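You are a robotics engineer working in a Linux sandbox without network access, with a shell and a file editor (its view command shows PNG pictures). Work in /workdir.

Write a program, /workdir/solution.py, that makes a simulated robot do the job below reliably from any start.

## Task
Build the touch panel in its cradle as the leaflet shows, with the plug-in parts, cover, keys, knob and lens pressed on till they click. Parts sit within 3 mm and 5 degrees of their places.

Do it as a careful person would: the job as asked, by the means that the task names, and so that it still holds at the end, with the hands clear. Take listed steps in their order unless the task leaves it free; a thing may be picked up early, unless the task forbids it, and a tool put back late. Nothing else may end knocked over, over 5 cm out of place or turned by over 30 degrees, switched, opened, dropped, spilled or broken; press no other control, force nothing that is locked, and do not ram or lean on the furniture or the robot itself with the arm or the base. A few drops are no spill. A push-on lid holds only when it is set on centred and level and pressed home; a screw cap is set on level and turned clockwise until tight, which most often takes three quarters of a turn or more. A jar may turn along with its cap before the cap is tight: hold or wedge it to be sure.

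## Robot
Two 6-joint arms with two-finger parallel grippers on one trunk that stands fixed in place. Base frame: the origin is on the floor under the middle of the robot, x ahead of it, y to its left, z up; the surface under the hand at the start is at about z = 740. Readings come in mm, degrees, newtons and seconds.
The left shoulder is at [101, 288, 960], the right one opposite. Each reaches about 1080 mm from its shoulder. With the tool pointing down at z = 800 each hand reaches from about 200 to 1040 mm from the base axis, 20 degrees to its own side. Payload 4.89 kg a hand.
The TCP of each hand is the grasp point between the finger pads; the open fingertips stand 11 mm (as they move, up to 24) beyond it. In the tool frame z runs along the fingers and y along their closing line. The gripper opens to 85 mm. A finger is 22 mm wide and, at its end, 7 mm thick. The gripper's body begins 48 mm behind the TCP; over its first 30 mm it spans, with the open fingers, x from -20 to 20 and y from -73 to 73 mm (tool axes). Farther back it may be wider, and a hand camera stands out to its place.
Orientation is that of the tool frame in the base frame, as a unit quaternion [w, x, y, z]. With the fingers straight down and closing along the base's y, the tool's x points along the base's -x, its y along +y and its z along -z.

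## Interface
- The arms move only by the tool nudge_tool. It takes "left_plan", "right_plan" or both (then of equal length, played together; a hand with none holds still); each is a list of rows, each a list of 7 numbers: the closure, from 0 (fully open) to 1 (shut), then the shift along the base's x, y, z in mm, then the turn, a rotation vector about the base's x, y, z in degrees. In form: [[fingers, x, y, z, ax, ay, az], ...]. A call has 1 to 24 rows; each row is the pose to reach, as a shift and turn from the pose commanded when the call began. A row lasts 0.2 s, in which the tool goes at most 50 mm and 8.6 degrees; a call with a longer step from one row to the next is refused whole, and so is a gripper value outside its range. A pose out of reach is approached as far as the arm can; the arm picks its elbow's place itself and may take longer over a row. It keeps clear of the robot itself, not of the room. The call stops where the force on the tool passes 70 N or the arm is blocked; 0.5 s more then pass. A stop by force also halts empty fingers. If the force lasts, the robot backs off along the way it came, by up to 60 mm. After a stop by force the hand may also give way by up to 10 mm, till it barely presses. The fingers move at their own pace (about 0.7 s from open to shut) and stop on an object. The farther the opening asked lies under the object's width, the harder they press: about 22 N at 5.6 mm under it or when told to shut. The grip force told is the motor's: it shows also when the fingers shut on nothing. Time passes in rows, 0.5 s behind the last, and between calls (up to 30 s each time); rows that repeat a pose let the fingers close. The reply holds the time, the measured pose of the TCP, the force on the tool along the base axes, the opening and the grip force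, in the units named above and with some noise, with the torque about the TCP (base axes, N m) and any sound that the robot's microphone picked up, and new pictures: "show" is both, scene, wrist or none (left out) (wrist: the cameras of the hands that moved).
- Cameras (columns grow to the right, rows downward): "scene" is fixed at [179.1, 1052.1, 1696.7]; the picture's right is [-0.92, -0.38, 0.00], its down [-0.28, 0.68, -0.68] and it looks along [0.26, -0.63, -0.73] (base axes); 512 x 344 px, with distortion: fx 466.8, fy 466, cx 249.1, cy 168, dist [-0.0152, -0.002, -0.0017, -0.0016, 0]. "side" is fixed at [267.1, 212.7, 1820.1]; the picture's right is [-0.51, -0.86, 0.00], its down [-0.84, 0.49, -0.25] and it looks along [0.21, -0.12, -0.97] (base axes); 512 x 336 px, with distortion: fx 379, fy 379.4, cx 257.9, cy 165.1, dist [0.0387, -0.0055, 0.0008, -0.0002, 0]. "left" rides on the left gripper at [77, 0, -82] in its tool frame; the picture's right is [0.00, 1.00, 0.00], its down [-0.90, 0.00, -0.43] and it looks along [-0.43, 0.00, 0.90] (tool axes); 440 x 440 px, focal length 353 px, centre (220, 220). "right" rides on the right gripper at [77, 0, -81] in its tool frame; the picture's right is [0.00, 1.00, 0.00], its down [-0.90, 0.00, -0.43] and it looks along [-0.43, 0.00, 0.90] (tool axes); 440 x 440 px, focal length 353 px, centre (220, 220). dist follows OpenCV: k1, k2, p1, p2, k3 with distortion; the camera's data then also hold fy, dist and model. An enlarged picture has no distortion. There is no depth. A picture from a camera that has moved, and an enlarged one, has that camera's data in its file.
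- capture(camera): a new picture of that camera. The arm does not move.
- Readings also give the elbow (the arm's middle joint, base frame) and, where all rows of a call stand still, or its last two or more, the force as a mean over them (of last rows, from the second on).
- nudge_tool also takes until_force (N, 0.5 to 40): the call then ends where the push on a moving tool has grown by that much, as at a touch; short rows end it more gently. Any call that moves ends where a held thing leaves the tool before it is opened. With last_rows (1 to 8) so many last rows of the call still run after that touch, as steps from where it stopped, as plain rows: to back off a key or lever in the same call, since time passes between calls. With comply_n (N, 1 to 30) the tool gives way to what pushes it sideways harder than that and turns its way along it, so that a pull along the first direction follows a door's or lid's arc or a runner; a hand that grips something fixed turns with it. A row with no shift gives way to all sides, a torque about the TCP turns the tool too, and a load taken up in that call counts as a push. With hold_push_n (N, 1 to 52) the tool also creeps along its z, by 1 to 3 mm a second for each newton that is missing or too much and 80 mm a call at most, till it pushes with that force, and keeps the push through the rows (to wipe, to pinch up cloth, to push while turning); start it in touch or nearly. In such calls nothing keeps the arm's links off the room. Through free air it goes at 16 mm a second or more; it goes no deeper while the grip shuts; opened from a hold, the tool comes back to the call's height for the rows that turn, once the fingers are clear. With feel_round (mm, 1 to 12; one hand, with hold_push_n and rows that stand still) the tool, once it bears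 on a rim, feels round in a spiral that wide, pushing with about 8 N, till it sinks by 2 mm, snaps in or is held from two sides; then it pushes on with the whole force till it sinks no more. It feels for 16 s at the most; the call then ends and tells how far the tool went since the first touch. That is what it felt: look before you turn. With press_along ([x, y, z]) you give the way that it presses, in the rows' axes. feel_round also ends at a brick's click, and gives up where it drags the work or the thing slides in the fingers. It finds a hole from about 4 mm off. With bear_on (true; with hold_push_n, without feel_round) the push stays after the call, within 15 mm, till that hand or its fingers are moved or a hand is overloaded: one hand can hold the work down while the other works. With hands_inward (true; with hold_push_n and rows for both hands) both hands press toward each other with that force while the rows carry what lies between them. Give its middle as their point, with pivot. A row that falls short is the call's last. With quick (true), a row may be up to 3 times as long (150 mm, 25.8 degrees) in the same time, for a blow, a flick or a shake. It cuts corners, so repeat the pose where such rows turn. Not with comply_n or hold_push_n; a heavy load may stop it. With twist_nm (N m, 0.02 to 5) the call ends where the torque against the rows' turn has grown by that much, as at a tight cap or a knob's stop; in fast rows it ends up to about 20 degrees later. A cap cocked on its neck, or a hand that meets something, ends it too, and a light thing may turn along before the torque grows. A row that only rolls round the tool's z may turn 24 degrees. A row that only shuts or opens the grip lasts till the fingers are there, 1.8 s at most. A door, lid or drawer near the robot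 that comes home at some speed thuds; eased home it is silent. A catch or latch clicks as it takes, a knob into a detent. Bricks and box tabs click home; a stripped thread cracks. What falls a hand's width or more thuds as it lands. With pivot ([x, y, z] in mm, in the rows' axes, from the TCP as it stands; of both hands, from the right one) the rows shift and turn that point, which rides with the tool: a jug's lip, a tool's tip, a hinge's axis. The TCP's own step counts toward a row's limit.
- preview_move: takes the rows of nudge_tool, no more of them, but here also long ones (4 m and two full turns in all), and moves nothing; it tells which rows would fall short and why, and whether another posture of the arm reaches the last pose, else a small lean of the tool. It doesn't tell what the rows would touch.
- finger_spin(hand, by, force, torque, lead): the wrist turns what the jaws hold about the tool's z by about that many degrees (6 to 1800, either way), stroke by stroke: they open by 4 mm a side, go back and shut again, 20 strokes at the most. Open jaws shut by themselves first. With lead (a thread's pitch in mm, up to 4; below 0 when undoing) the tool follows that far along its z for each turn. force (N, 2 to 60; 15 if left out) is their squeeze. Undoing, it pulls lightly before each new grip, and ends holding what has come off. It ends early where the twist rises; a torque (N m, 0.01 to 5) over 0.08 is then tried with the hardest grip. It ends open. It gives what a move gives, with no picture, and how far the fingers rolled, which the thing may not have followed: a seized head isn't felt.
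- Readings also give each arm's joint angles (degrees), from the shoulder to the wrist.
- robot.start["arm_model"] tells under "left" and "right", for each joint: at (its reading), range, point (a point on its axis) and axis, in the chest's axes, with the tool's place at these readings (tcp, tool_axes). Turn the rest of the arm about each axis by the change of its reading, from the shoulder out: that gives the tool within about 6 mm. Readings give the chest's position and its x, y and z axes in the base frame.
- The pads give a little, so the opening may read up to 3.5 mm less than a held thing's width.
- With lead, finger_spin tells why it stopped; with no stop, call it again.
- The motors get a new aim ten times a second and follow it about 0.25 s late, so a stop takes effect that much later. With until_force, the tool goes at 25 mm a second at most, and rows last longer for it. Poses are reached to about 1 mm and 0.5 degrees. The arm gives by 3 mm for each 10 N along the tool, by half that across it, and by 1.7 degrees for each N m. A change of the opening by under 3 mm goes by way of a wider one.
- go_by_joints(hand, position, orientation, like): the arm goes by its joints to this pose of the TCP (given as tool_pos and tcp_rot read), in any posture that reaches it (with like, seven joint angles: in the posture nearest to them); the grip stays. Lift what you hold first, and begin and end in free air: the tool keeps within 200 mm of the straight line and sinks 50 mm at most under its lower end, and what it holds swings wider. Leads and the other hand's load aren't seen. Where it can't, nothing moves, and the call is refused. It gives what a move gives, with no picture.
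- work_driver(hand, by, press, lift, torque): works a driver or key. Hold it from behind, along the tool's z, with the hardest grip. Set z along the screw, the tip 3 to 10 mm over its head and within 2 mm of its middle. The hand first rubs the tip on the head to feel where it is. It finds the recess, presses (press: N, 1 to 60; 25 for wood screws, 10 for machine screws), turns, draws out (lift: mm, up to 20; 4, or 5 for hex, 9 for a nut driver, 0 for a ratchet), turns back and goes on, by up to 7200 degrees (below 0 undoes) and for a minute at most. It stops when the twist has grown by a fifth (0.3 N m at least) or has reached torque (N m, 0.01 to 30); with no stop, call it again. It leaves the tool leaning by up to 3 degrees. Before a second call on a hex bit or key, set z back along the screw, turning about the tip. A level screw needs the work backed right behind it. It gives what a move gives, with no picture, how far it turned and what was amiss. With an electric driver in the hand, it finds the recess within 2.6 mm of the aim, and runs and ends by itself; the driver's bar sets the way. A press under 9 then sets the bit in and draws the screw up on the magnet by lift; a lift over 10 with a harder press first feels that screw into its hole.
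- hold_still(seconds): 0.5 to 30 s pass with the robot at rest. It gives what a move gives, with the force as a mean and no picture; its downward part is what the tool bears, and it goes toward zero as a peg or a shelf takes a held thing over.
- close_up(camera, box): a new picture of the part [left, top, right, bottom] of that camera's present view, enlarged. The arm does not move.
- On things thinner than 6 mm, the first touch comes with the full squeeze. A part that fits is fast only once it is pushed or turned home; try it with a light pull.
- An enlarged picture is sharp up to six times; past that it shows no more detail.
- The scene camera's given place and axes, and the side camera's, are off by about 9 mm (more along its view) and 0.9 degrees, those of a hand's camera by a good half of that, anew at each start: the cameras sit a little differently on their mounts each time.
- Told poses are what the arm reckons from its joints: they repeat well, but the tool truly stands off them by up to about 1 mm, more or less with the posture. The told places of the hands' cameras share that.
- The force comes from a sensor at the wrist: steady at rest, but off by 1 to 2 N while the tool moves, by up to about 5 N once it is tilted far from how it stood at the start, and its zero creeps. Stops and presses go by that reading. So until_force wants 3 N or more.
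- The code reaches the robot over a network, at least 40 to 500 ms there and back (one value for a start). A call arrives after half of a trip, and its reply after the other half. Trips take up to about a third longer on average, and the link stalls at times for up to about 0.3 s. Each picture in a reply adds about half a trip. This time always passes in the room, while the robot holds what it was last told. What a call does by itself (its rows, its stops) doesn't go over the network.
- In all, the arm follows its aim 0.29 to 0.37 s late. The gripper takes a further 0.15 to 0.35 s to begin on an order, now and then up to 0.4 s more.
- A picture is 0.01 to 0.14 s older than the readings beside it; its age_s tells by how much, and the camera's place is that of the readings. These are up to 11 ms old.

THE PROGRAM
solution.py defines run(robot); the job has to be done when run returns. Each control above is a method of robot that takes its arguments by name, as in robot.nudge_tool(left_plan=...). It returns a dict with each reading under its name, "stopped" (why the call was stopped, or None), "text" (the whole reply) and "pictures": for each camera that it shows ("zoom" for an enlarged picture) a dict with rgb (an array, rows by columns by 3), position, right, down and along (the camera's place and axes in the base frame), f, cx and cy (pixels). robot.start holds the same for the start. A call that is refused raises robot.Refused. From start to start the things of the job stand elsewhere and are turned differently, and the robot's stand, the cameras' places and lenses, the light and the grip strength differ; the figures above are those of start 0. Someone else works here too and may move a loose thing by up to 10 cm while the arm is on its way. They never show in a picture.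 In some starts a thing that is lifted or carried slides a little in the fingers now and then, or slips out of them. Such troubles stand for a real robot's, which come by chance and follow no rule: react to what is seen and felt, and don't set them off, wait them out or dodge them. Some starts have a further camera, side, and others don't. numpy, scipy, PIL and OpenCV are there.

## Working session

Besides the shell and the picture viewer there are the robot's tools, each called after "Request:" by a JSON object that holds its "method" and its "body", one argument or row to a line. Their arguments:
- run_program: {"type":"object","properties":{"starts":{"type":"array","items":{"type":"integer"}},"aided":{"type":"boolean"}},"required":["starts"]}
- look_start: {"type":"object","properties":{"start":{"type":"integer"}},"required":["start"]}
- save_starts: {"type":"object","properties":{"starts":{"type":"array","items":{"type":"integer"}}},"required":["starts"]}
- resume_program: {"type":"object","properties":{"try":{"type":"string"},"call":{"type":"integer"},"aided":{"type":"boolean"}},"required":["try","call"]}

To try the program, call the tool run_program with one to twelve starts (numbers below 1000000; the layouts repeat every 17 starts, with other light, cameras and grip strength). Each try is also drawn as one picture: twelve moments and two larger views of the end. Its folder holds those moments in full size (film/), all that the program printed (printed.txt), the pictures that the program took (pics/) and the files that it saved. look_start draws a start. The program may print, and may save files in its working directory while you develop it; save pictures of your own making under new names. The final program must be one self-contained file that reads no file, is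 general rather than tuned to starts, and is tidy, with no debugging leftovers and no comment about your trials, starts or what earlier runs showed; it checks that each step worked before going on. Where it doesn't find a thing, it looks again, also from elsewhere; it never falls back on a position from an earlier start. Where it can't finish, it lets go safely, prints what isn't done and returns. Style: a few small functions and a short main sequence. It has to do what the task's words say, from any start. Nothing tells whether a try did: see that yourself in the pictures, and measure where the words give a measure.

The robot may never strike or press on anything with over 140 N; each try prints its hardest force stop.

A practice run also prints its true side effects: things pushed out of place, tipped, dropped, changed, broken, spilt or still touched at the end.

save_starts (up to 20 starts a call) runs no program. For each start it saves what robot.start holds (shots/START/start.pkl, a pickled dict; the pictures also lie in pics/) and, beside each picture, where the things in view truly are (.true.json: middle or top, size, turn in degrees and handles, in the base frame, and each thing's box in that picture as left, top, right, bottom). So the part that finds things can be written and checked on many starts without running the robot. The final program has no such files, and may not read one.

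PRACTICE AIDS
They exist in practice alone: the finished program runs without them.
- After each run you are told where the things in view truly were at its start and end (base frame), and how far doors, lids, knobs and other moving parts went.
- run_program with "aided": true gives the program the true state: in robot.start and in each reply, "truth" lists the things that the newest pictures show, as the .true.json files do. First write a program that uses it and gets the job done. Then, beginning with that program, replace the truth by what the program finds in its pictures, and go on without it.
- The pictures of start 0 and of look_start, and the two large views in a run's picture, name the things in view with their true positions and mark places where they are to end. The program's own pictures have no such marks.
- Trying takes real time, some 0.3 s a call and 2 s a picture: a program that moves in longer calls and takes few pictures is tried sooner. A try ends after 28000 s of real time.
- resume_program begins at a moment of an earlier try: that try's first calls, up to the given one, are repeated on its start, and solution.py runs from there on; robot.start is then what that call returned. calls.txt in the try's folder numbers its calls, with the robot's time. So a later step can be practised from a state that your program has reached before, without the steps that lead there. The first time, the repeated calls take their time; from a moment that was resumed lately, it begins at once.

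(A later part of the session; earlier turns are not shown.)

```bash
cd /workdir; cat runs/007_start7/printed.txt | cut -c1-220 | head -120
```

```text
[22 34s] leads cradle [(0.95, [558.0, 103.0])]
[46 76s] calib left [ 1.81  1.59  0.    0.    0.   -0.09 -1.03 -0.36  3.01 -0.21 -0.03  0.1 ] [559.58 101.31 739.99] [0.92, 0.92, 0.96, 0.88, 0.93, 0.9]
[71 119s] calib right [-0.86  5.48  0.    0.01 -0.05  0.31 -3.61  3.22 -0.57 -0.33  0.27 -0.24] [559.23 100.12 739.68] [0.93, 0.93, 0.9, 0.9, 0.89, 0.9]
[71 119s] ===== back shell
[71 119s] leads back shell [(0.89, [614.0, 362.0]), (0.35, [557.0, 158.0])]
[76 134s] inspect back shell [(0.89, [614.0, 362.3]), (0.09, [593.3, 494.4])]
[77 134s] grasp 0.63 (618.0 444.4 768.0 yaw -2.8 tilt 0.0) (559.4 183.5 778.1 yaw 0.2 tilt 0.0) 5.6
[79 138s] hover [-0.12 -0.18  0.04  0.   -0.    0.04] 0.76 0.43
[81 144s] gripped 5.6 5.6 [-0.53 -0.13 -0.17 -0.   -0.11 -0.13]
[86 153s] held [([-0.41, 0.43, 0.47, -0.31, 0.23, -0.03], 0.56), ([-0.4, 0.45, 0.47, -0.26, 0.22, -0.0], 0.58)]
[86 153s] host [-0.49  0.01  0.01  0.    0.    0.01] 0.83 132
[90 159s] settled [-0.37 -0.18 10.56 -0.14 -0.12  0.05]
[91 162s] down [-0.57 -0.38  2.06 -0.03 -0.35 -0.06] 0
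[97 168s] CHECK back shell [ 0.19  0.17 -0.35 -0.02 -0.19 -0.01] 0.85 0.47
[97 168s] ===== circuit board
[97 168s] leads circuit board [(0.96, [473.0, 374.0]), (0.39, [511.0, 370.0]), (0.38, [470.0, 351.0])]
[100 174s] inspect circuit board [(0.91, [473.2, 373.9])]
[101 174s] grasp 0.88 (473.2 373.9 768.2 yaw 83.6 tilt 0.0) (559.6 101.5 788.0 yaw -89.9 tilt 0.0) 24
[103 180s] hover [ 0.03 -0.28 -0.2   0.   -0.    0.06] 0.9 0.9
[109 191s] gripped 24.1 24 [ 0.42 -0.68  0.18  0.24 -0.09  0.06]
[115 203s] held [([0.14, 0.17, -1.22, -0.15, 0.46, -0.14], 0.59), ([-2.24, 0.19, -0.59, 0.02, -0.44, -0.07], 0.89)]
[115 203s] host [ 0.26  0.04  0.    0.    0.   -0.01] 0.61 51
[119 209s] settled [ 0.66  0.21 35.71 -0.29 -0.03  0.33]
[121 217s] down [ 0.46  0.11 -0.19 -0.37 -0.11  0.33] 0
[127 224s] CHECK circuit board [ 0.06 -0.79 -0.08 -0.39 -0.22  0.41] 0.84 0.84
[127 224s] ===== buzzer
[127 224s] leads buzzer [(0.76, [681.0, 115.0]), (0.6, [303.0, 676.0]), (0.48, [657.0, 282.0]), (0.48, [571.0, 443.0]), (0.46, [663.0, 434.0]), (0.43, [629.0, -4.0])]
[130 228s] inspect buzzer [(0.93, [680.3, 115.7]), (0.14, [636.5, 66.7]), (0.12, [631.7, 153.8])]
[131 228s] grasp 0.04 (680.3 115.7 770.3 yaw -0.0 tilt 0.0) (579.1 54.7 791.9 yaw 0.5 tilt 0.0) 14
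[133 233s] hover [-0.24 -0.36 -0.    0.   -0.   -0.  ] 1.0 1.0
[139 245s] gripped 13.5 14 [ 0.59 -0.44  0.56  0.23  0.34 -0.  ]
[144 252s] held [([-0.32, 1.23, 0.43, 0.3, -0.5, 0.0], 0.85), ([-4.98, -0.16, 0.46, -0.46, -14.49, 0.05], 0.57)]
[144 252s] host [-0.3  -0.01 -0.01  0.   -0.   -0.  ] 0.99 72
[145 255s] settled [-0.02  0.22  6.82 -0.16 -0.15 -0.04]
[146 257s]    >> heard: snap
[146 257s] down [-0.02  0.22  0.42 -0.16 -0.27 -0.04] 0
[147 261s] pressed [ 0.08  0.02 -0.58 -0.04 -0.27 -0.04] 0
[153 268s] CHECK buzzer [-0.04  0.15  0.69 -0.01  0.27  0.  ] 0.97 0.96
[153 268s] ===== terminal block
[153 268s] leads terminal block [(0.98, [343.0, 273.0]), (0.37, [508.0, 305.0]), (0.36, [388.0, -4.0]), (0.32, [507.0, 441.0])]
[156 277s] inspect terminal block [(0.98, [342.6, 272.9])]
[157 277s] grasp 1.22 (342.6 272.9 771.3 yaw -66.0 tilt 0.0) (541.1 54.4 792.9 yaw -89.5 tilt 0.0) 12
[159 282s] hover [ 0.22  0.45 -0.03 -0.   -0.   -0.04] 1.0 1.0
[165 293s] gripped 11.9 12 [ 0.88 -0.14  0.16  0.35 -0.09 -0.19]
[170 301s] held [([-0.06, -1.1, -0.63, 0.02, -0.37, -0.15], 0.83), ([0.12, -1.08, -0.81, -0.01, -0.69, 0.01], 0.83)]
[170 301s] host [ 0.36  0.72 -0.01  0.    0.   -0.01] 0.93 56
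[174 308s] settled [ 0.54  0.09  7.59  0.16 -0.13 -0.04]
[175 310s]    >> heard: snap
[175 310s] down [-0.16  0.09 -0.61 -0.41 -0.06 -0.04] 0
[176 314s] pressed [ 0.34 -0.01 -0.71 -0.08 -0.22 -0.04] 0
[182 321s] CHECK terminal block [-0.06  0.28  0.6   0.01  0.17  0.1 ] 1.0 0.5
[182 321s] ===== relay
[182 321s] leads relay [(1.0, [582.0, 238.0]), (0.95, [443.0, 531.0])]
[185 329s] inspect relay [(1.0, [581.4, 237.7])]
[186 329s] grasp 0.74 (581.4 237.7 771.1 yaw 81.2 tilt 0.0) (578.3 144.7 792.7 yaw 0.5 tilt 0.0) 20
[189 338s] hover [-0.15 -0.88 -0.05  0.   -0.   -0.  ] 1.0 1.0
[193 347s] gripped 20.1 20 [ 0.22  0.16 -0.29  0.32 -0.02 -0.22]
[198 356s] held [([-0.0, 0.32, 0.63, 0.31, 0.66, -0.15], 0.67), ([-2.06, 0.1, 0.2, -0.07, -0.98, 0.13], 0.74)]
[198 356s] host [ 0.02 -0.49 -0.    0.   -0.   -0.01] 0.98 56
[202 362s] settled [-0.23  0.31  7.75  0.08 -0.38 -0.14]
[203 365s]    >> heard: snap
[203 365s] down [-0.13 -0.19  0.65 -0.04 -0.5  -0.14] 0
[204 368s] pressed [ 0.67 -0.09 -1.15 -0.04 -0.04 -0.14] 0
[210 376s] CHECK relay [ 0.31  0.53  0.95  0.07  0.18 -0.01] 0.99 0.99
[210 376s] ===== relay
[213 380s] inspect relay [(0.97, [442.6, 530.6])]
[214 380s] grasp 0.54 (442.6 530.6 771.3 yaw -15.3 tilt 0.0) (540.3 144.4 792.9 yaw -89.5 tilt 0.0) 13
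[216 383s] hover [-0.6   0.07 -0.03 -0.   -0.   -0.09] 1.0 1.0
[222 395s] gripped 13.2 13 [-0.3  -0.29 -0.31 -0.03 -0.23 -0.21]
[227 405s] held [([-0.61, -0.2, -1.05, 0.16, 1.66, -0.16], 0.94), ([-0.08, -0.2, -1.36, 0.09, -0.94, -0.16], 0.94)]
[227 405s] host [ 0.19 -0.34  0.01 -0.   -0.    0.01] 0.41 88
[231 411s] settled [ 0.65 -0.43  7.85 -0.19 -0.29  0.26]
[232 414s]    >> heard: snap
[232 414s] down [ 0.95 -0.03 -0.95 -0.36 -0.29  0.26] 0
[233 418s] pressed [ 1.05 -0.13 -1.05  0.05 -0.37 -0.23] 0
[239 425s] CHECK relay [0.29 0.84 1.33 0.19 0.36 1.65] 0.76 0.75
[239 425s] ===== spacer
[239 425s] leads spacer [(0.93, [686.0, 162.0]), (0.83, [449.0, -244.0]), (0.77, [392.0, 81.0]), (0.7, [703.0, -56.0]), (0.55, [539.0, -306.0]), (0.5, [373.0, 368.0])]
[242 431s] inspect spacer [(0.99, [682.1, 161.4]), (0.2, [744.0, 122.4]), (0.16, [743.1, 114.2])]
[243 431s] grasp 0.03 (682.1 161.4 776.3 yaw -0.0 tilt 0.0) (601.8 29.6 797.9 yaw 0.1 tilt 0.0) 12
[245 436s] hover [-0.63 -0.27  0.    0.   -0.    0.  ] 0.96 0.96
[250 447s] gripped 11.9 12 [-0.55  0.05  0.16  0.23 -0.   -0.  ]
[255 454s] held [([-0.46, 0.32, -0.99, 0.68, 1.74, -0.0], 0.88), ([-0.36, 0.32, -1.18, 0.65, 1.85, 0.01], 0.9)]
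[255 454s] host [-0.25 -0.38 -0.   -0.    0.    0.  ] 0.79 80
[259 460s] settled [-0.31  0.06 34.31 -0.15  0.13 -0.15]
[261 467s] down [-0.01 -0.74 -1.09 -0.15  0.13 -0.15] 0
[267 475s] CHECK spacer [-0.44 -0.43  1.   -0.02 -0.23 -0.  ] 0.97 0.87
[267 475s] ===== spacer
[270 478s] inspect spacer [(0.99, [449.7, -242.8]), (0.32, [392.7, -222.1]), (0.18, [392.6, -196.1])]
[271 478s] grasp 0.69 (449.7 -242.8 776.3 yaw 60.0 tilt 0.0) (601.4 173.6 797.9 yaw 0.1 tilt 0.0) 12
[273 483s] hover [ 0.23 -0.62  0.01  0.   -0.   -0.  ] 0.98 0.98
[279 495s] gripped 11.2 12 [-0.29  0.06  0.36  0.06 -0.1  -0.16]
[284 503s] held [([-0.42, 0.32, -1.84, 0.21, 2.33, -0.0], 0.92), ([-0.1, 0.31, -2.41, 0.22, 2.63, 0.01], 0.91)]
[284 503s] host [-0.42 -0.26 -0.    0.    0.   -0.01] 0.84 76
[285 505s] settled [ 0.17 -0.12 34.66 -0.08  0.06 -0.08]
[287 513s] down [ 0.37 -0.32 -1.94 -0.08  0.06 -0.08] 0
[293 520s] CHECK spacer [-0.96 -0.16  0.98  0.03 -0.23 -0.  ] 0.98 0.86
[293 520s] ===== spacer
[296 523s] inspect spacer [(0.99, [391.0, 81.4])]
[297 523s] grasp 0.08 (391.0 81.4 776.3 yaw -30.0 tilt 0.0) (517.4 173.4 797.9 yaw 0.1 tilt 0.0) 12
[299 527s] hover [-0.15  0.35  0.   -0.   -0.   -0.  ] 0.99 0.99
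[305 538s] gripped 11.6 12 [-0.55 -0.13 -0.04 -0.41  0.23  0.02]
[310 545s] held [([0.66, 0.98, -1.32, 0.57, 1.63, -0.0], 0.88), ([-6.34, 0.17, 6.05, -0.17, 4.53, -0.01], 0.48)]
[310 545s] host [ 0.11 -0.1   0.   -0.   -0.    0.01] 0.51 139
[314 552s] settled [-0.23  0.16 34.41 -0.25  0.13  0.1 ]
[316 559s] down [ 0.57 -0.14 -1.39 -0.25  0.13  0.1 ] 0
[322 566s] CHECK spacer [-0.6   0.2   0.82 -0.02 -0.21 -0.  ] 0.98 0.97
[322 566s] ===== spacer
[326 576s] inspect spacer [(0.99, [702.9, -55.5]), (0.24, [671.6, -55.2]), (0.18, [669.6, -111.2])]
[327 576s] grasp 0.06 (702.9 -55.5 775.9 yaw 0.0 tilt 0.0) (517.1 28.4 797.6 yaw -0.1 tilt 0.1) 12
[329 579s] hover [-0.03  0.07  0.03  0.    0.   -0.  ] 1.0 1.0
[335 591s] gripped 11.9 12 [-0.02 -0.31  0.25  0.34  0.34  0.  ]
[340 598s] held [([0.67, 0.06, -1.64, 0.11, 2.61, 0.0], 0.96), ([0.91, 0.07, -2.08, 0.11, 2.91, 0.0], 0.96)]
[340 598s] host [-0.1  -0.23  0.   -0.    0.    0.03] 0.72 107
[344 604s] settled [-0.31 -0.18 33.77  0.27 -0.01  0.14]
[346 612s] down [ 1.09 -0.18 -1.33  0.27 -0.01  0.14] 0
[352 619s] CHECK spacer [-0.43  0.01  0.98  0.07  0.04 -0.  ] 0.97 0.97
[352 619s] ===== display carrier
[352 619s] leads display carrier [(0.88, [476.0, -132.0])]
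[356 635s] inspect display carrier [(0.91, [475.8, -130.5])]
```

```bash
cd /workdir && wc -l src/* && cat src/a_geom.py src/b_parts.py
```

```text
  145 src/a_geom.py
  135 src/b_parts.py
  261 src/c_vision.py
  129 src/d_hand.py
  276 src/e_job.py
   32 src/z_dev.py
  978 total
"""Builds the touch panel in its cradle, in the order of the leaflet.

Each part is found by its colour and then by fitting its edges in the pictures
of a hand camera. Lengths are in mm, angles in degrees, forces in newtons.
"""
from dataclasses import dataclass
from functools import cached_property
from itertools import product

import cv2
import numpy as np
from scipy.spatial.transform import Rotation

# ---------------------------------------------------------------- poses

UP = np.array([0.0, 0.0, 1.0])


def pose(x=0.0, y=0.0, z=0.0, ax=0.0, ay=0.0, az=0.0):
    """A 4x4 pose from a shift (mm) and a rotation vector (degrees)."""
    T = np.eye(4)
    T[:3, :3] = cv2.Rodrigues(np.radians([ax, ay, az]))[0]
    T[:3, 3] = x, y, z
    return T


def inv(T):
    return np.linalg.inv(T)


def apply(T, points):
    return np.asarray(points, float) @ T[:3, :3].T + T[:3, 3]


def norm(v):
    return np.linalg.norm(v, axis=-1)


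def unit(v):
    return v / np.maximum(norm(v), 1e-9)[..., None]


def wrap(angle, period=360.0):
    return (angle + period / 2) % period - period / 2


def yaw_of(T):
    return np.degrees(np.arctan2(T[1, 0], T[0, 0]))


def tilt_of(T):
    return np.degrees(np.arccos(np.clip(T[2, 2], -1, 1)))


def step_between(A, B):
    """Shift and turn, in base axes, that lead from pose A to pose B."""
    turn = Rotation.from_matrix(B[:3, :3] @ A[:3, :3].T).as_rotvec(degrees=True)
    return np.r_[B[:3, 3] - A[:3, 3], turn]


def stepped(T, step):
    """T after a shift and a turn about its own origin, both in base axes."""
    S = pose(*step)
    S[:3, :3] = S[:3, :3] @ T[:3, :3]
    S[:3, 3] += T[:3, 3]
    return S


def raised(T, dz):
    return pose(z=dz) @ T


# ---------------------------------------------------------------- shapes

CORNERS = np.array([[1, 1], [-1, 1], [-1, -1], [1, -1]])


def outline(size, z, at=(0, 0), inset=0.0):
    """Corners of a rectangle (size is a pair) or a circle (size is a diameter)."""
    if np.isscalar(size):
        a = np.linspace(0, 2 * np.pi, 36 if size > 11 else 16, endpoint=False)
        xy = (size / 2 - inset) * np.c_[np.cos(a), np.sin(a)]
    else:
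        xy = (np.array(size) / 2 - inset) * CORNERS
    return np.c_[xy + at, np.full(len(xy), z)]


def edge_table(*columns):
    """One row for each edge: its two ends and the normals of its two faces."""
    return np.stack(np.broadcast_arrays(*columns), -2).reshape(-1, 4, 3)


def solid(size, profile, at=(0, 0), drawn=True, opaque=True):
    """A convex body as (edges, planes, vertices); profile lists z or (z, inset)."""
    levels = [(p, 0.0) if np.isscalar(p) else p for p in profile]
    V = np.array([outline(size, z, at, inset) for z, inset in levels])
    W = np.roll(V, -1, 1)
    sides = unit(np.cross((W - V)[:-1], V[1:] - V[:-1]))
    cap = np.broadcast_to(UP, V[:1].shape)
    faces = np.concatenate([-cap, sides, cap])
    edges = np.concatenate([edge_table(V, W, faces[:-1], faces[1:]),
                            edge_table(V[:-1], V[1:], sides, np.roll(sides, 1, 1))])
    planes = np.c_[sides.reshape(-1, 3), -(sides * V[:-1]).sum(-1).ravel()]
    planes = np.vstack([planes, [0, 0, -1, levels[0][0]], [0, 0, 1, -levels[-1][0]]])
    return edges if drawn else edges[:0], planes if opaque else None, V.reshape(-1, 3)


def mark(size, z, at=(0, 0)):
    """The rim of a hole or of a print on a face that looks up."""
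    V = outline(size, z, at)
    return edge_table(V, np.roll(V, -1, 0), UP, UP), None, V


class Shape:
    """Some solids and marks, with points along their edges."""

    def __init__(self, spacing, *pieces):
        edges = np.concatenate([p[0] for p in pieces])
        self.hulls = [p[1] for p in pieces if p[1] is not None]
        self.vertices = [p[2] for p in pieces]
        lengths = norm(edges[:, 1] - edges[:, 0])
        counts = np.ceil(lengths / spacing).astype(int)
        along = np.concatenate([(np.arange(n) + 0.5) / n for n in counts])[:, None]
        a, b, self.face1, self.face2 = np.repeat(edges, counts, 0).transpose(1, 0, 2)
        self.points = a + (b - a) * along
        self.tangents = unit(b - a)
        bend = (self.face1 * self.face2).sum(1)
        self.sharp = (bend < 0.8) | (bend > 0.99999)

    def hides(self, points, eye):
        """Which of the points the solids hide from the eye (in the shape's frame)."""
        hidden = np.zeros(len(points), bool)
        for planes in self.hulls:
            depth = points @ planes[:, :3].T + planes[:, 3] + 0.03
            rate = (eye - points) @ planes[:, :3].T + 1e-9
            enter = np.where(rate < 0, -depth / rate, 0).max(1)
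            hidden |= enter < np.where(rate > 0, -depth / rate, 1).min(1)
        return hidden

    def edges_from(self, eye):
        """Indices of the points that show as an edge from the eye."""
        rays = eye - self.points
        front1, front2 = (rays * self.face1).sum(1) > 0, (rays * self.face2).sum(1) > 0
        index = np.flatnonzero((front1 != front2) | (front1 & self.sharp))
        return index[~self.hides(self.points[index], eye)]
# ---------------------------------------------------------------- the parts
# A part's frame has its origin under its middle; seen from the panel's front,
# x runs to the right, y to the back and z up.

@dataclass(eq=False)
class Kind:
    name: str
    colour: str
    size: object            # footprint: (length, width) or a diameter
    height: float           # of its main body
    symmetry: float         # the least turn about z that leaves it the same
    shape: Shape
    grips: tuple = ()       # (x, y, fingertip height, yaw of the hand, width held)
    click: float = 0.0      # the most that it is pressed with, if it has to click

    @property
    def radius(self):
        return norm(outline(self.size, 0)).max()

    @property
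    def small(self):
        return self.radius < 30


def brackets(inner, thick, arm, profile, at=(0, 0), bevel=0.0):
    """Four L-shaped corner guides round a pocket of half size inner."""
    (x, y), (low, high) = inner, profile
    walls = [((arm + thick, thick), (x + (thick - arm) / 2, y + thick / 2), (0, 1)),
             ((thick, arm), (x + thick / 2, y - arm / 2), (1, 0))]
    return [solid(size, [low, high - bevel, (high, bevel * (CORNERS * c * side < 0))], c * mid + at)
            for c in CORNERS for size, mid, side in walls]


def round_part(name, colour, diameter, profile, tips, *marks, click=0.0):
    shape = Shape(1.0, solid(diameter, profile), *marks)
    return Kind(name, colour, diameter, profile[-1][0], 15, shape, ((0, 0, tips, 0, diameter),), click)


def block_part(name, colour, size, profile, tips, *marks):
    square = size[0] == size[1]
    grips = ((0, 0, tips, 0, size[1]), (0, 0, tips, 90, size[0]))
    return Kind(name, colour, size, profile[-1][0], 90 if square else 180,
                Shape(1.0, solid(size, profile), *marks), grips[:1] if square else grips, 30)


def pane(name, colour, thick, window):
    shape = Shape(3.0, solid((96, 54), [0, thick]), mark(window, thick))
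    return Kind(name, colour, (96, 54), thick, 180, shape,
                tuple((x, 0, -1.5, 0, 54) for x in (0, 12, -12, 22, -22)))


POSTS = CORNERS * (72, 42)
WINDOW = (-12, 14)
KEY_HOLES = {"green": (-54, -33), "yellow": (-24, -33), "blue": (6, -33), "red": (36, -33)}
LENS_HOLE, SHAFT = (64, -33), (64, 14)
RELAY_SOCKETS, TERMINAL_SOCKET, BUZZER_SOCKET = [(-44, 19), (-44, -19)], (46, -19), (46, 19)

CRADLE = Kind("cradle", "black", (215, 155), 10, 360, Shape(
    4.0, solid((215, 155), [0.3, 9.7]), *brackets((85.45, 55.45), 7.2, 16, (10, 17), bevel=2.5),
    *[mark(7.8, 12.3, c * (100.6, 70.6)) for c in CORNERS]))
SHELL = Kind("back shell", "grey", (170, 110), 14, 180, Shape(
    4.0, solid((170, 110), [2.3, 7.8]), solid((163.6, 103.6), [7.8, 11.9], opaque=False),
    solid((163.5, 103.5), [7.8, 9.8], drawn=False), mark((158.8, 98.8), 14),
    *[solid(4.8, [12, 39.2, (43, 1.4)], at) for at in POSTS]),
    ((0, -52.2, 4, 0, 5.6), (25, -52.2, 4, 0, 5.6), (-25, -52.2, 4, 0, 5.6), (82.2, 0, 4, 90, 5.6)))
BOARD = Kind("circuit board", "green", (156, 96), 1.6, 360, Shape(
    3.0, solid((156, 96), [0, 1.6]), solid((33.6, 23.5), [1.6, 13.1]),
    *[solid((24.4, 17.4), [1.6, 6.3], at) for at in RELAY_SOCKETS],
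    solid((32.6, 16.6), [1.6, 6.6], TERMINAL_SOCKET), solid(19.2, [1.6, 5.5], BUZZER_SOCKET),
    *[mark(6.25, 1.6, at) for at in POSTS]),
    ((0, 0, 4, 0, 24), (0, 0, 4, 90, 34)))
CARRIER = Kind("display carrier", "blue or black", (156, 96), 2.4, 360, Shape(
    3.0, solid((156, 96), [0, 2.4]), solid((105.8, 13.8), [2.4, 10.3], (-9, -33)),
    *brackets((48.55, 27.5), 2.35, 10, (2.4, 11.6), WINDOW, bevel=1.2),
    *[mark(7.4, 11, at) for at in KEY_HOLES.values()], *[mark(6.25, 2.4, at) for at in POSTS]),
    ((-5, -33, 3.6, 0, 14),))
DISPLAY = pane("display module", "neutral", 6.6, (89.8, 47.8))
GLASS = pane("cover glass", "tinted", 2.8, (86, 44))
COVER = Kind("front cover", "white", (170, 110), 42.4, 360, Shape(
    3.0, solid((170, 110), [0, 42.4]), mark((90, 48), 42.4, WINDOW), mark(9, 42.4, LENS_HOLE),
    solid((101.9, 3.9), [42.4, 55.2], (-12, 42)), solid(5.9, [44.4, 53.7], SHAFT),
    *[solid((3.9, 48), [42.4, 55.2], (x, 16)) for x in (-61, 37)],
    *[mark((10, 10), 42.4, at) for at in KEY_HOLES.values()],
    *[mark((14, 3), 42.4, (x, -47)) for x, _ in KEY_HOLES.values()]),
    ((0, 42, 44, 0, 4), (37, 8, 44, 90, 4)), 50)
SPACER = round_part("spacer", "white", 12, [0.5, (21.8, 0)], 12, mark(7.8, 21.8))
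BUZZER = round_part("buzzer", "black", 14, [0.5, (14.4, 0)], 6, mark(2.6, 14.5), click=30)
KNOB = round_part("knob", "black", 24.4, [1, 14.7, (16.4, 1.1)], 4, click=30)
LENS = round_part("lens", "amber", 15, [4.9, 14, (17, 1.5)], 6.5, click=30)
RELAY = block_part("relay", "orange", (20, 13), [0.8, (16, 0)], 7)
TERMINAL = block_part("terminal block", "green", (28, 12), [0.6, (17, 0)], 7,
                      *[mark(3.8, 17.2, (x, 0)) for x in range(-10, 11, 5)])
KEYS = {colour: block_part(colour + " key cap", colour, (16, 16), [5, 15, (16, 1)], 7)
        for colour in KEY_HOLES}


@dataclass(eq=False)
class Step:
    kind: Kind
    host: Kind              # the part that it sits on
    seat: np.ndarray        # its pose on that part
    entry: float            # how far over its seat it first meets something


STEPS = [
    Step(SHELL, CRADLE, pose(0, 0, 10), 7),
    Step(BOARD, SHELL, pose(0, 0, 10), 33),
    Step(BUZZER, BOARD, pose(*BUZZER_SOCKET, 1.6), 4),
    Step(TERMINAL, BOARD, pose(*TERMINAL_SOCKET, 1.6), 5),
    *[Step(RELAY, BOARD, pose(*at, 1.6), 5) for at in RELAY_SOCKETS],
    *[Step(SPACER, SHELL, pose(*at, 11.6), 31.4) for at in POSTS],
    Step(CARRIER, SHELL, pose(0, 0, 33.6), 9.4),
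    Step(DISPLAY, CARRIER, pose(*WINDOW, 2.4), 9.4),
    Step(GLASS, CARRIER, pose(*WINDOW, 9.2), 3),
    Step(COVER, SHELL, pose(0, 0, 8), 38),
    *[Step(KEYS[colour], COVER, pose(*at, 37.4), 5) for colour, at in KEY_HOLES.items()],
    Step(LENS, COVER, pose(*LENS_HOLE, 37.4), 5),
    Step(KNOB, COVER, pose(*SHAFT, 44.4), 9.5),
]


def tip_reach(opening):
    """How far the fingertips stand beyond the TCP at this opening."""
    return np.interp(opening, [0, 13, 25, 43, 54, 64, 75, 85],
                     [23.9, 24.3, 24.0, 22.2, 20.3, 17.9, 14.6, 10.9])


def fingers(opening):
    """The gripper's fingers in the hand's frame: z up, y along the closing line."""
    tip, pieces = -tip_reach(opening), []
    for side in (-1, 1):
        for width, near, far, low, high in ((22, 0.5, 7, 0, 38), (16, 7, 13, 6, 38), (34, 0, 32, 36, 70)):
            middle = side * (opening + near + far) / 2
            pieces.append(solid((width, far - near), [tip + low, tip + high], (0, middle)))
    return Shape(4.0, *pieces)
```

```bash
cd /workdir && cat src/c_vision.py
```

```text
# ---------------------------------------------------------------- pictures

BENCH_TINT = np.array([-0.19, 0.15])    # log R/G and log B/G of the bench mat in white light
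HUES = {"red": (-22, 30, 0.4), "orange": (-60, -20, 0.35), "amber": (-82, -46, 0.45),
        "yellow": (-105, -70, 0.45), "green": (-170, -120, 0.28), "blue": (98, 130, 0.4),
        "teal": (158, 230, 0.1), "bench": (122, 162, 0.14)}     # hue from, to; least saturation


def log_colours(rgb):
    return np.log(cv2.GaussianBlur(rgb.astype(np.float32), (0, 0), 1.0) + 8)


def tint_of(logs):
    return logs[..., [0, 2]] - logs[..., [1]]


def bench_colour(logs, guess=None):
    """The mat's log colour among these pixels: it is the wide bluish area."""
    logs = logs.reshape(-1, 3)[::7]
    if guess is None:
        guess = logs[np.argsort(logs[:, 2] - logs[:, 0])[int(0.8 * len(logs))]]
    for reach in (0.1, 0.07, 0.07):
        near = norm(tint_of(logs - guess)) < reach
        if near.mean() > 0.1:
            guess = np.median(logs[near], 0)
    return guess


class View:
    """A picture of a hand's camera."""

    def __init__(self, hand, picture):
        self.hand, self.hand_at, self.fingers = hand, hand.at, fingers(hand.opening)
        self.rgb, self.f = np.asarray(picture["rgb"]), picture["f"]
        self.centre = np.array([picture["cx"], picture["cy"]]) - 0.5
        self.size = np.array(self.rgb.shape[1::-1])
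        axes = np.column_stack([picture[k] for k in ("right", "down", "along")])
        self.told = pose(*picture["position"], *Rotation.from_matrix(axes).as_rotvec(degrees=True))

    @property
    def camera(self):
        return self.told @ self.hand.mount

    def project(self, points):
        q = apply(inv(self.camera), points)
        return q[..., :2] / np.maximum(q[..., 2:], 1.0) * self.f + self.centre

    def on_level(self, pixels, z):
        """The points at height z that these pixels show."""
        rays = np.c_[(pixels - self.centre) / self.f, np.ones(len(pixels))] @ self.camera[:3, :3].T
        return self.camera[:3, 3] + rays * (z - self.camera[2, 3]) / rays[:, 2:]

    def scale(self, T):
        """Pixels to the mm at the pose T."""
        return self.f / (inv(self.camera) @ T)[2, 3]

    def sample(self, image, points):
        """Values of an image where the points show; zero outside the picture."""
        uv = self.project(points).astype(np.float32)
        grid = uv.reshape(len(uv), -1, 2)
        return cv2.remap(image.astype(np.float32), grid, None, cv2.INTER_LINEAR).reshape(uv.shape[:-1])

    def silhouette(self, shape, T, grow=0):
        mask = np.zeros(self.rgb.shape[:2], np.uint8)
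        for vertices in shape.vertices:
            corners = self.project(apply(T, vertices)).round().astype(np.int32)
            cv2.fillConvexPoly(mask, cv2.convexHull(corners), 1)
        return cv2.dilate(mask, np.ones((2 * grow + 1,) * 2, np.uint8)) > 0

    @cached_property
    def tones(self):
        return cv2.GaussianBlur(np.sqrt(self.rgb.astype(np.float32) * 255), (0, 0), 0.8)

    @cached_property
    def grain(self):
        return np.percentile(norm(np.diff(self.tones, axis=0)), 40)

    @cached_property
    def contrast(self):
        """How clear an edge each pixel lies on, 0 to 1, for eight directions of its normal."""
        dx, dy = (cv2.Sobel(self.tones, -1, *order) / 8 for order in ((1, 0), (0, 1)))
        slopes = np.array([norm(dx * np.cos(a) + dy * np.sin(a)) for a in np.arange(8) * np.pi / 8])
        slopes = np.maximum(slopes - 1.5 * np.median(slopes), 0).astype(np.float32)
        return slopes / (slopes + 6)

    @cached_property
    def colours(self):
        """A mask for each colour name, balanced on the bench mat."""
        logs = log_colours(self.rgb)
        logs -= bench_colour(logs, self.hand.mat)
        tint, light = tint_of(logs) + BENCH_TINT, logs.mean(-1)
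        strength, hue = norm(tint), np.degrees(np.arctan2(tint[..., 1], tint[..., 0]))
        masks = {name: ((hue - low) % 360 < high - low) & (strength > least)
                 for name, (low, high, least) in HUES.items()}
        neutral = (strength < 0.14) | (light < -0.85) & (strength < 0.3)
        masks["bench"] &= ~masks["blue"] & ~neutral
        masks.update(neutral=neutral, white=neutral & (light > -0.2), grey=neutral & (light < 0.15),
                     black=neutral & (light < -0.3), tinted=neutral | masks["teal"])
        masks["blue or black"] = masks["blue"] | masks["black"]
        clear = ~self.silhouette(self.fingers, self.hand_at, 6)
        return {name: mask & clear for name, mask in masks.items()}

    def edges(self, shape, T, others=()):
        """The edge points of a shape at T that show: index, pixel and normal in the picture."""
        eye = self.camera[:3, 3]
        index = shape.edges_from(apply(inv(T), eye))
        points = apply(T, shape.points[index])
        pixels = self.project(points)
        shown = ((pixels > 3) & (pixels < self.size - 4)).all(1)
        for other, at in ((self.fingers, self.hand_at), *others):
            shown &= ~other.hides(apply(inv(at), points), apply(inv(at), eye))
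        along = unit(self.project(points + 0.1 * shape.tangents[index] @ T[:3, :3].T) - pixels)
        return index[shown], pixels[shown], (along[:, ::-1] * (1, -1))[shown]

    def edge_offsets(self, pixels, normals, reach):
        """How far along each normal the picture has an edge, in pixels; nan for none."""
        if not len(pixels):
            return np.zeros(0)
        steps = np.arange(-np.ceil(reach) - 1, np.ceil(reach) + 1.1, 0.5)
        lines = pixels[:, None] + steps[:, None] * normals[:, None]
        sideways = (normals[:, ::-1] * (1, -1))[:, None]
        tones = np.mean([cv2.remap(self.tones, (lines + k * sideways).astype(np.float32), None,
                                   cv2.INTER_CUBIC, borderMode=cv2.BORDER_REPLICATE)
                         for k in (-2, -1, 0, 1, 2)], 0)
        slope = norm(tones[:, 2:] - tones[:, :-2])
        before, here, after = slope[:, :-2], slope[:, 1:-1], slope[:, 2:]
        peaks = (here >= before) & (here > after) & (here > 2 + 2 * self.grain)
        merit = peaks * np.sqrt(here) * np.exp(-1.5 * (steps[2:-2] / reach) ** 2)
        places = steps[2:-2] + 0.25 * (before - after) / np.minimum(before - 2 * here + after, -1e-6)
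        return np.where(peaks.any(1), places[np.arange(len(places)), merit.argmax(1)], np.nan)


# ---------------------------------------------------------------- fitting shapes to pictures

def edge_equations(shape, view, T, reach, others=()):
    """Edge points, how a shift of each shows in the picture, its misfit and its weight."""
    index, pixels, normals = view.edges(shape, T, others)
    reach = max(2.0, reach * view.scale(T))
    offsets = view.edge_offsets(pixels, normals, reach)
    ok = np.isfinite(offsets)
    points, normals, offsets = apply(T, shape.points[index[ok]]), normals[ok], offsets[ok]
    q = apply(inv(view.camera), points)
    slopes = np.c_[normals, -(normals * q[:, :2]).sum(1) / q[:, 2]] @ view.camera[:3, :3].T
    weights = 4 / (1 + (3 * offsets / reach) ** 2)
    return points, slopes, offsets * q[:, 2] / view.f, weights


def twist_rows(points, slopes, frame):
    """The same slopes for a shift and a turn in the given frame."""
    slopes = slopes @ frame[:3, :3]
    return np.c_[slopes, np.radians(np.cross(apply(inv(frame), points), slopes))]


def improved(x, rows, misfits, weights, spread):
    """One Gauss-Newton step; spread tells how far x is expected to lie from zero."""
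    prior = 1 / np.maximum(spread, 1e-3) ** 2
    normal = rows.T @ (rows * weights[:, None]) + np.diag(prior)
    return x + np.linalg.solve(normal, rows.T @ (weights * misfits) - prior * x)


def fit(shape, views, T, spread, frame=None, others=(), reaches=(2, 1.5, 1, 0.7, 0.5, 0.5)):
    """The pose near T that lays the shape's edges on those in the views."""
    frame = T if frame is None else frame
    local, x = inv(frame) @ T, np.zeros(6)
    for reach in reaches:
        equations = [edge_equations(shape, v, frame @ pose(*x) @ local, reach, others) for v in views]
        points, slopes, misfits, weights = map(np.concatenate, zip(*equations))
        x = improved(x, twist_rows(points, slopes, frame @ pose(*x[:3])), misfits, weights, spread)
    return frame @ pose(*x) @ local


def snap(shape, view, T, span, frame=None):
    """Coarse to fine search for the best edge match, within span along the frame's axes."""
    frame, span = T if frame is None else frame, np.array(span, float)
    count = {1: 15, 2: 15, 3: 11, 4: 7}.get(np.count_nonzero(span), 5)
    for _ in range(3):
        index, _, normals = view.edges(shape, T)
        if len(index) < 12:
            break
        few = slice(None, None, 1 + len(index) // 250)
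        points = apply(inv(frame) @ T, shape.points[index[few]])
        channel = np.round(np.arctan2(normals[few, 1], normals[few, 0]) * 8 / np.pi).astype(int) % 8
        grid = np.array(list(product(*[np.linspace(-s, s, count if s else 1) for s in span])))
        turns = Rotation.from_rotvec(grid[:, 3:], degrees=True).as_matrix()
        moved = points @ turns.transpose(0, 2, 1) + grid[:, None, :3]
        uv = view.project(apply(frame, moved)).round().astype(int).clip(0, view.size - 1)
        slack = span[:3].max() / (count - 1) * view.scale(T)
        kernel = np.ones((2 * int(slack * 0.7) + 1,) * 2, np.uint8)
        maps = np.array([cv2.GaussianBlur(cv2.dilate(m, kernel), (0, 0), 0.4 + slack / 3)
                         for m in view.contrast])
        merit = maps[channel, uv[..., 1], uv[..., 0]].mean(1) - 0.002 * norm(grid / (span + 1e-9))
        best = frame @ pose(*grid[merit.argmax()])
        T, frame, span = best @ inv(frame) @ T, best, span * 2.4 / (count - 1)
    return T


def support(shape, view, T, others=()):
    """The share of a shape's edge points that the picture bears out."""
    _, pixels, normals = view.edges(shape, T, others)
    slack = max(1.0, 0.35 * view.scale(T))
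    offsets = view.edge_offsets(pixels, normals, 1.5 * slack)
    return (np.abs(offsets) < slack).sum() / max(len(offsets), 30)


def likeness(kind, view, T):
    """How well a part at T explains the picture, by its edges and its colour; 0 to 1."""
    inside = view.silhouette(kind.shape, T)
    gap = 1 + int(view.scale(T))
    band = view.silhouette(kind.shape, T, 3 * gap) & ~view.silhouette(kind.shape, T, gap)
    share, spill = ((view.colours[kind.colour] & m).sum() / max(m.sum(), 1) for m in (inside, band))
    shown = len(view.edges(kind.shape, T)[0])
    whole = len(kind.shape.edges_from(apply(inv(T), view.camera[:3, 3])))
    return support(kind.shape, view, T) * min(1, share / 0.65) * (1 - spill / 2) * min(1, shown / whole / 0.8)


def footprint_kernel(corners, cell):
    """Weights that reward a colour inside a footprint and count it against all round."""
    half = int(norm(corners).max() / cell) + 7
    inside = np.zeros((2 * half + 1,) * 2, np.uint8)
    cv2.fillConvexPoly(inside, cv2.convexHull((corners / cell + half).round().astype(np.int32)), 1)
    distance = cv2.distanceTransform(1 - inside, cv2.DIST_L2, 3)
    band = (distance > 1.5) & (distance < 4.5)
    return np.float32(inside / inside.sum()), np.float32(band / band.sum())


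def blobs(kind, view, level, count):
    """Rough poses where a patch of the part's colour and size lies on the bench."""
    cell = np.min(kind.size) / (10 if kind.small else 22)
    z = level + kind.height * 0.6
    seen = view.on_level(view.size * np.array([[0, 0], [1, 0], [0, 0.85], [1, 0.85]]), z)
    xs, ys = (np.arange(seen[:, i].min(), seen[:, i].max(), cell) for i in (0, 1))
    grid = np.stack(np.broadcast_arrays(xs[None], ys[:, None], z), -1)
    colour, bench = (view.sample(view.colours[name], grid) for name in (kind.colour, "bench"))
    yaws = np.arange(0, min(kind.symmetry, 180), 15 if kind.small else 6)
    merits = []
    for yaw in yaws:
        inside, band = footprint_kernel(apply(pose(az=yaw), outline(kind.size, 0))[:, :2], cell)
        filled, spilt, free = (cv2.filter2D(m, -1, k, borderType=cv2.BORDER_CONSTANT)
                               for m, k in ((colour, inside), (colour, band), (bench, band)))
        merits.append((filled - 0.7 * spilt) * np.minimum(1, free / 0.4))
    merit, turn, found = np.max(merits, 0), np.argmax(merits, 0), []
    while len(found) < count and merit.max() > 0.35:
        row, column = np.unravel_index(merit.argmax(), merit.shape)
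        found.append(pose(xs[column], ys[row], level, az=yaws[turn[row, column]]))
        cv2.circle(merit, (int(column), int(row)), int(1.2 * kind.radius / cell), 0, -1)
    return found


def sightings(kind, view, level, count=3):
    """Where parts of this kind may lie in the view, as (likeness, pose), the best first."""
    found = []
    for rough in blobs(kind, view, level, count):
        slack = 4 if kind.small else 14
        turn = 0 if np.isscalar(kind.size) else 45 if kind.small else 8
        tries = []
        for flip in range(0, int(kind.symmetry), 90 if kind.small else 180):
            T = snap(kind.shape, view, rough @ pose(az=flip), (slack, slack, 0, 0, 0, turn))
            T = fit(kind.shape, [view], T, (3, 3, 0 if kind.small else 3, 0, 0, turn))
            tries.append((likeness(kind, view, T), T))
        found.append(max(tries, key=lambda s: s[0]))
    return sorted(found, key=lambda s: -s[0])
```

```bash
cd /workdir && cat src/d_hand.py src/z_dev.py build.sh
```

```text
# ---------------------------------------------------------------- the arms
# A hand's frame is its tool's, turned so that z points up; its camera looks along x.

TOOL_TO_HAND = np.diag([-1.0, 1.0, -1.0, 1.0])
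FULL_OPENING = 85.0
ARM_OFFSET = 133.0          # how far the wrist stands beside the plane of its arm
ARM_REACH = 865.0           # of the upright hand, from the arm's first axis


class Setback(Exception):
    """Something didn't work out; the step may be tried again."""


class Hand:
    def __init__(self, robot, name):
        self.robot, self.name, self.side = robot, name, 1 if name == "left" else -1
        start = robot.start
        first_axis = np.array(start["arm_model"][name]["point"][0]) @ np.array(start["chest axes"])
        self.base = (first_axis + start["chest position"])[:2]
        self.mount, self.mat, self.cradle, self.clicks = np.eye(4), None, None, 0
        self.read(start)
        self.aim, self.closure = self.at, 0.0
        self.first_view = View(self, start["pictures"].get(name) or self.picture())

    def read(self, reply):
        w, x, y, z = reply[self.name + "_tcp_rot"]
        turn = Rotation.from_quat([x, y, z, w]).as_rotvec(degrees=True)
        self.at = pose(*reply[self.name + "_tool_pos"], *turn) @ TOOL_TO_HAND
        self.opening = reply[self.name + "_grip_width"]
        self.clicks += "click" in reply["text"]

    def distance(self, T):
        return norm(T[:2, 3] - self.base)

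    def heading(self, T):
        """The hand's yaw at T that leaves the wrist in the middle of its range."""
        dx, dy = T[:2, 3] - self.base
        beside = np.arcsin(min(1, ARM_OFFSET / np.hypot(dx, dy)))
        return np.degrees(np.arctan2(dy, dx) + self.side * beside)

    def route(self, A, goals, pace, turn_pace):
        """Poses along straight legs through the goals, turning the way the wrist can."""
        def numbers(T):
            yaw = self.heading(T) + wrap(yaw_of(T) - self.heading(T))
            return np.r_[step_between(pose(az=yaw), T), yaw]

        poses = []
        for a, b in zip(map(numbers, (A, *goals)), map(numbers, goals)):
            count = int(max(norm((b - a)[:3]) / pace, norm((b - a)[3:]) / turn_pace)) + 1
            poses += [pose(*q[:6]) @ pose(az=q[6]) for q in np.linspace(a, b, count + 1)[1:]]
        return poses

    def plan(self, poses):
        return {self.name + "_plan": [[self.closure, *step_between(self.aim, T).tolist()] for T in poses]}

    def can_go(self, *goals):
        try:
            reply = self.robot.preview_move(**self.plan(self.route(self.aim, goals, 500, 80)))
        except self.robot.Refused:
            return False
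        return "fall short" not in reply["text"]

    def move(self, *goals, pace=45, opening=None, rest=0, **options):
        """Goes through the goals; returns why the robot stopped, or None."""
        if opening is not None:
            self.closure = float(np.clip(1 - opening / FULL_OPENING, 0, 1))
        poses = self.route(self.aim, goals, pace, 8) + [goals[-1]] * rest
        for first in range(0, len(poses), 21):
            rows = poses[first:first + 21]
            reply = self.robot.nudge_tool(**self.plan(rows), **options)
            self.read(reply)
            if reply["stopped"] or norm(step_between(self.at, rows[-1])) > 3.5:
                self.aim = self.at
                return reply["stopped"] or "fell short"
            self.aim = rows[-1]
        return None

    def go(self, *goals, **options):
        """A move through free air."""
        stopped = self.move(*goals, **options)
        if stopped == "fell short":
            stopped = self.move(goals[-1], **options)
        if stopped:
            raise Setback(f"the {self.name} hand didn't get there ({stopped})")

    def settle(self, goal):
        """Corrects the aim until the hand truly stands at the goal."""
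        for _ in range(4):
            error = step_between(self.at, goal)
            if norm(error[:2]) < 0.25 and abs(error[2]) < 1 and norm(error[3:]) < 0.3:
                break
            self.go(stepped(self.aim, error), pace=5, rest=1)

    def set_opening(self, opening):
        self.go(self.aim, opening=opening, rest=2)

    def push_down(self, depth, force, pace=2.0):
        """Sinks by depth at most, till the push has grown by force; tells if it has."""
        start = self.aim
        stopped = self.move(raised(start, -depth), pace=pace, until_force=force)
        if stopped:
            self.aim = raised(start, self.at[2, 3] - start[2, 3])
        return bool(stopped)

    def picture(self):
        return self.robot.capture(camera=self.name)["pictures"][self.name]

    def look(self, T=None, radius=None):
        """A new view, enlarged on the ball of that radius round T if one is given."""
        if T is not None:
            whole = self.first_view
            as_then = whole.hand_at @ inv(self.at) @ T
            half = max(radius * whole.scale(as_then), whole.size[0] / 12)
            if half < 0.47 * whole.size.min():
                middle = whole.project(as_then[:3, 3]).clip(half, whole.size - half)
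                box = np.r_[middle - half, middle - half].astype(int) + (0, 0, int(2 * half), int(2 * half))
                return View(self, self.robot.close_up(camera=self.name, box=box.tolist())["pictures"]["zoom"])
        return View(self, self.picture())

    def view_from_above(self, T, height, radius=None, yaw=None, slant=12):
        """Takes the open hand to where its camera sees T from that height, and looks."""
        yaw = yaw_of(self.aim) if yaw is None else yaw
        ahead = 77 - height * np.tan(np.radians(slant))
        for turn in (0, 45, -45, 90, -90, 135, -135, 180):
            goal = pose(*T[:2, 3], T[2, 3] + height - 82, az=yaw + turn) @ pose(ahead)
            if self.can_go(goal):
                self.go(goal, opening=FULL_OPENING, rest=2)
                return self.look(T if radius else None, radius)
        raise Setback(f"the {self.name} hand can't look at {T[:2, 3].round()}")
import time as _time, traceback as _tb, pickle as _pk
np.set_printoptions(suppress=True, linewidth=200, legacy='1.25')
_S = dict(n=0, t=0.0, views={})
def log(*a): print(f"[{_S['n']} {_S['t']:.0f}s]", *a, flush=True)
def show(T): return f"({T[0,3]:.1f} {T[1,3]:.1f} {T[2,3]:.1f} yaw {yaw_of(T):.1f} tilt {tilt_of(T):.1f})"
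class _Spy:
    def __init__(s, robot): s._r = robot; s.start = robot.start; s.Refused = robot.Refused; s.f = open('calls_full.txt', 'w')
    def __getattr__(s, name):
        def call(**k):
            r = getattr(s._r, name)(**k); _S['n'] += 1; _S['t'] = r.get('t', _S['t'])
            h = 'left' if 'left_plan' in k else 'right'
            extra = [l for l in r['text'].split('\n') if not l.startswith(('left_', 'right_', 'chest', 't:', 'left joints', 'right joints', 'stops so far'))]
            last = np.round(k[h + '_plan'][-1], 2).tolist() if h + '_plan' in k else ''
            print(_S['n'], _S['t'], name, h if last else '', len(k.get(h + '_plan', [])), last, {a: b for a, b in k.items() if 'plan' not in a}, '->', *([r.get(h + x) for x in ('_tool_pos', '_force', '_grip_width', '_gripper_force')] if 't' in r else []), extra, file=s.f, flush=True)
            for l in extra:
                if name == 'nudge_tool' and 'as much as was asked' not in l: log('   >>', l[:150])
            return r
        return call
_init = View.__init__
def _vinit(self, hand, picture):
    _init(self, hand, picture); self.n = _S['n']
    _S['views'][_S['n']] = dict(hand=hand.name, at=hand.at, opening=hand.opening, mount=hand.mount, mat=hand.mat, cradle=hand.cradle, position=picture['position'], f=picture['f'])
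View.__init__ = _vinit
def keep(**k): _S['views'].setdefault('keep', []).append(dict(n=_S['n'], **k))
_run = run
def run(robot):
    t0 = _time.time()
    try: _run(_Spy(robot))
    except Exception: print(_tb.format_exc())
    _pk.dump(_S['views'], open('meta.pkl', 'wb'))
    log('real', round(_time.time() - t0), 'cpu', round(_time.process_time()))
    print(' ' * 2100 + '.')
#!/bin/bash
# build.sh dev|final
cd /workdir && python3 - "$1" <<'P'
import sys,re
s='\n\n'.join(open(f'src/{f}.py').read().rstrip('\n')+'\n' for f in('a_geom','b_parts','c_vision','d_hand','e_job'))
if sys.argv[1]=='final': s=re.sub(r'(?m)^ *(log|keep)\(.*\n','',s)
else:
    s+='\n\n'+open('src/z_dev.py').read()
    if sys.argv[1]!='dev': s+='\n\n'+open(f'src/{sys.argv[1]}.py').read()
compile(s,'solution.py','exec');open('solution.py','w').write(s);print(len(s.split('\n')),'lines')
P
```

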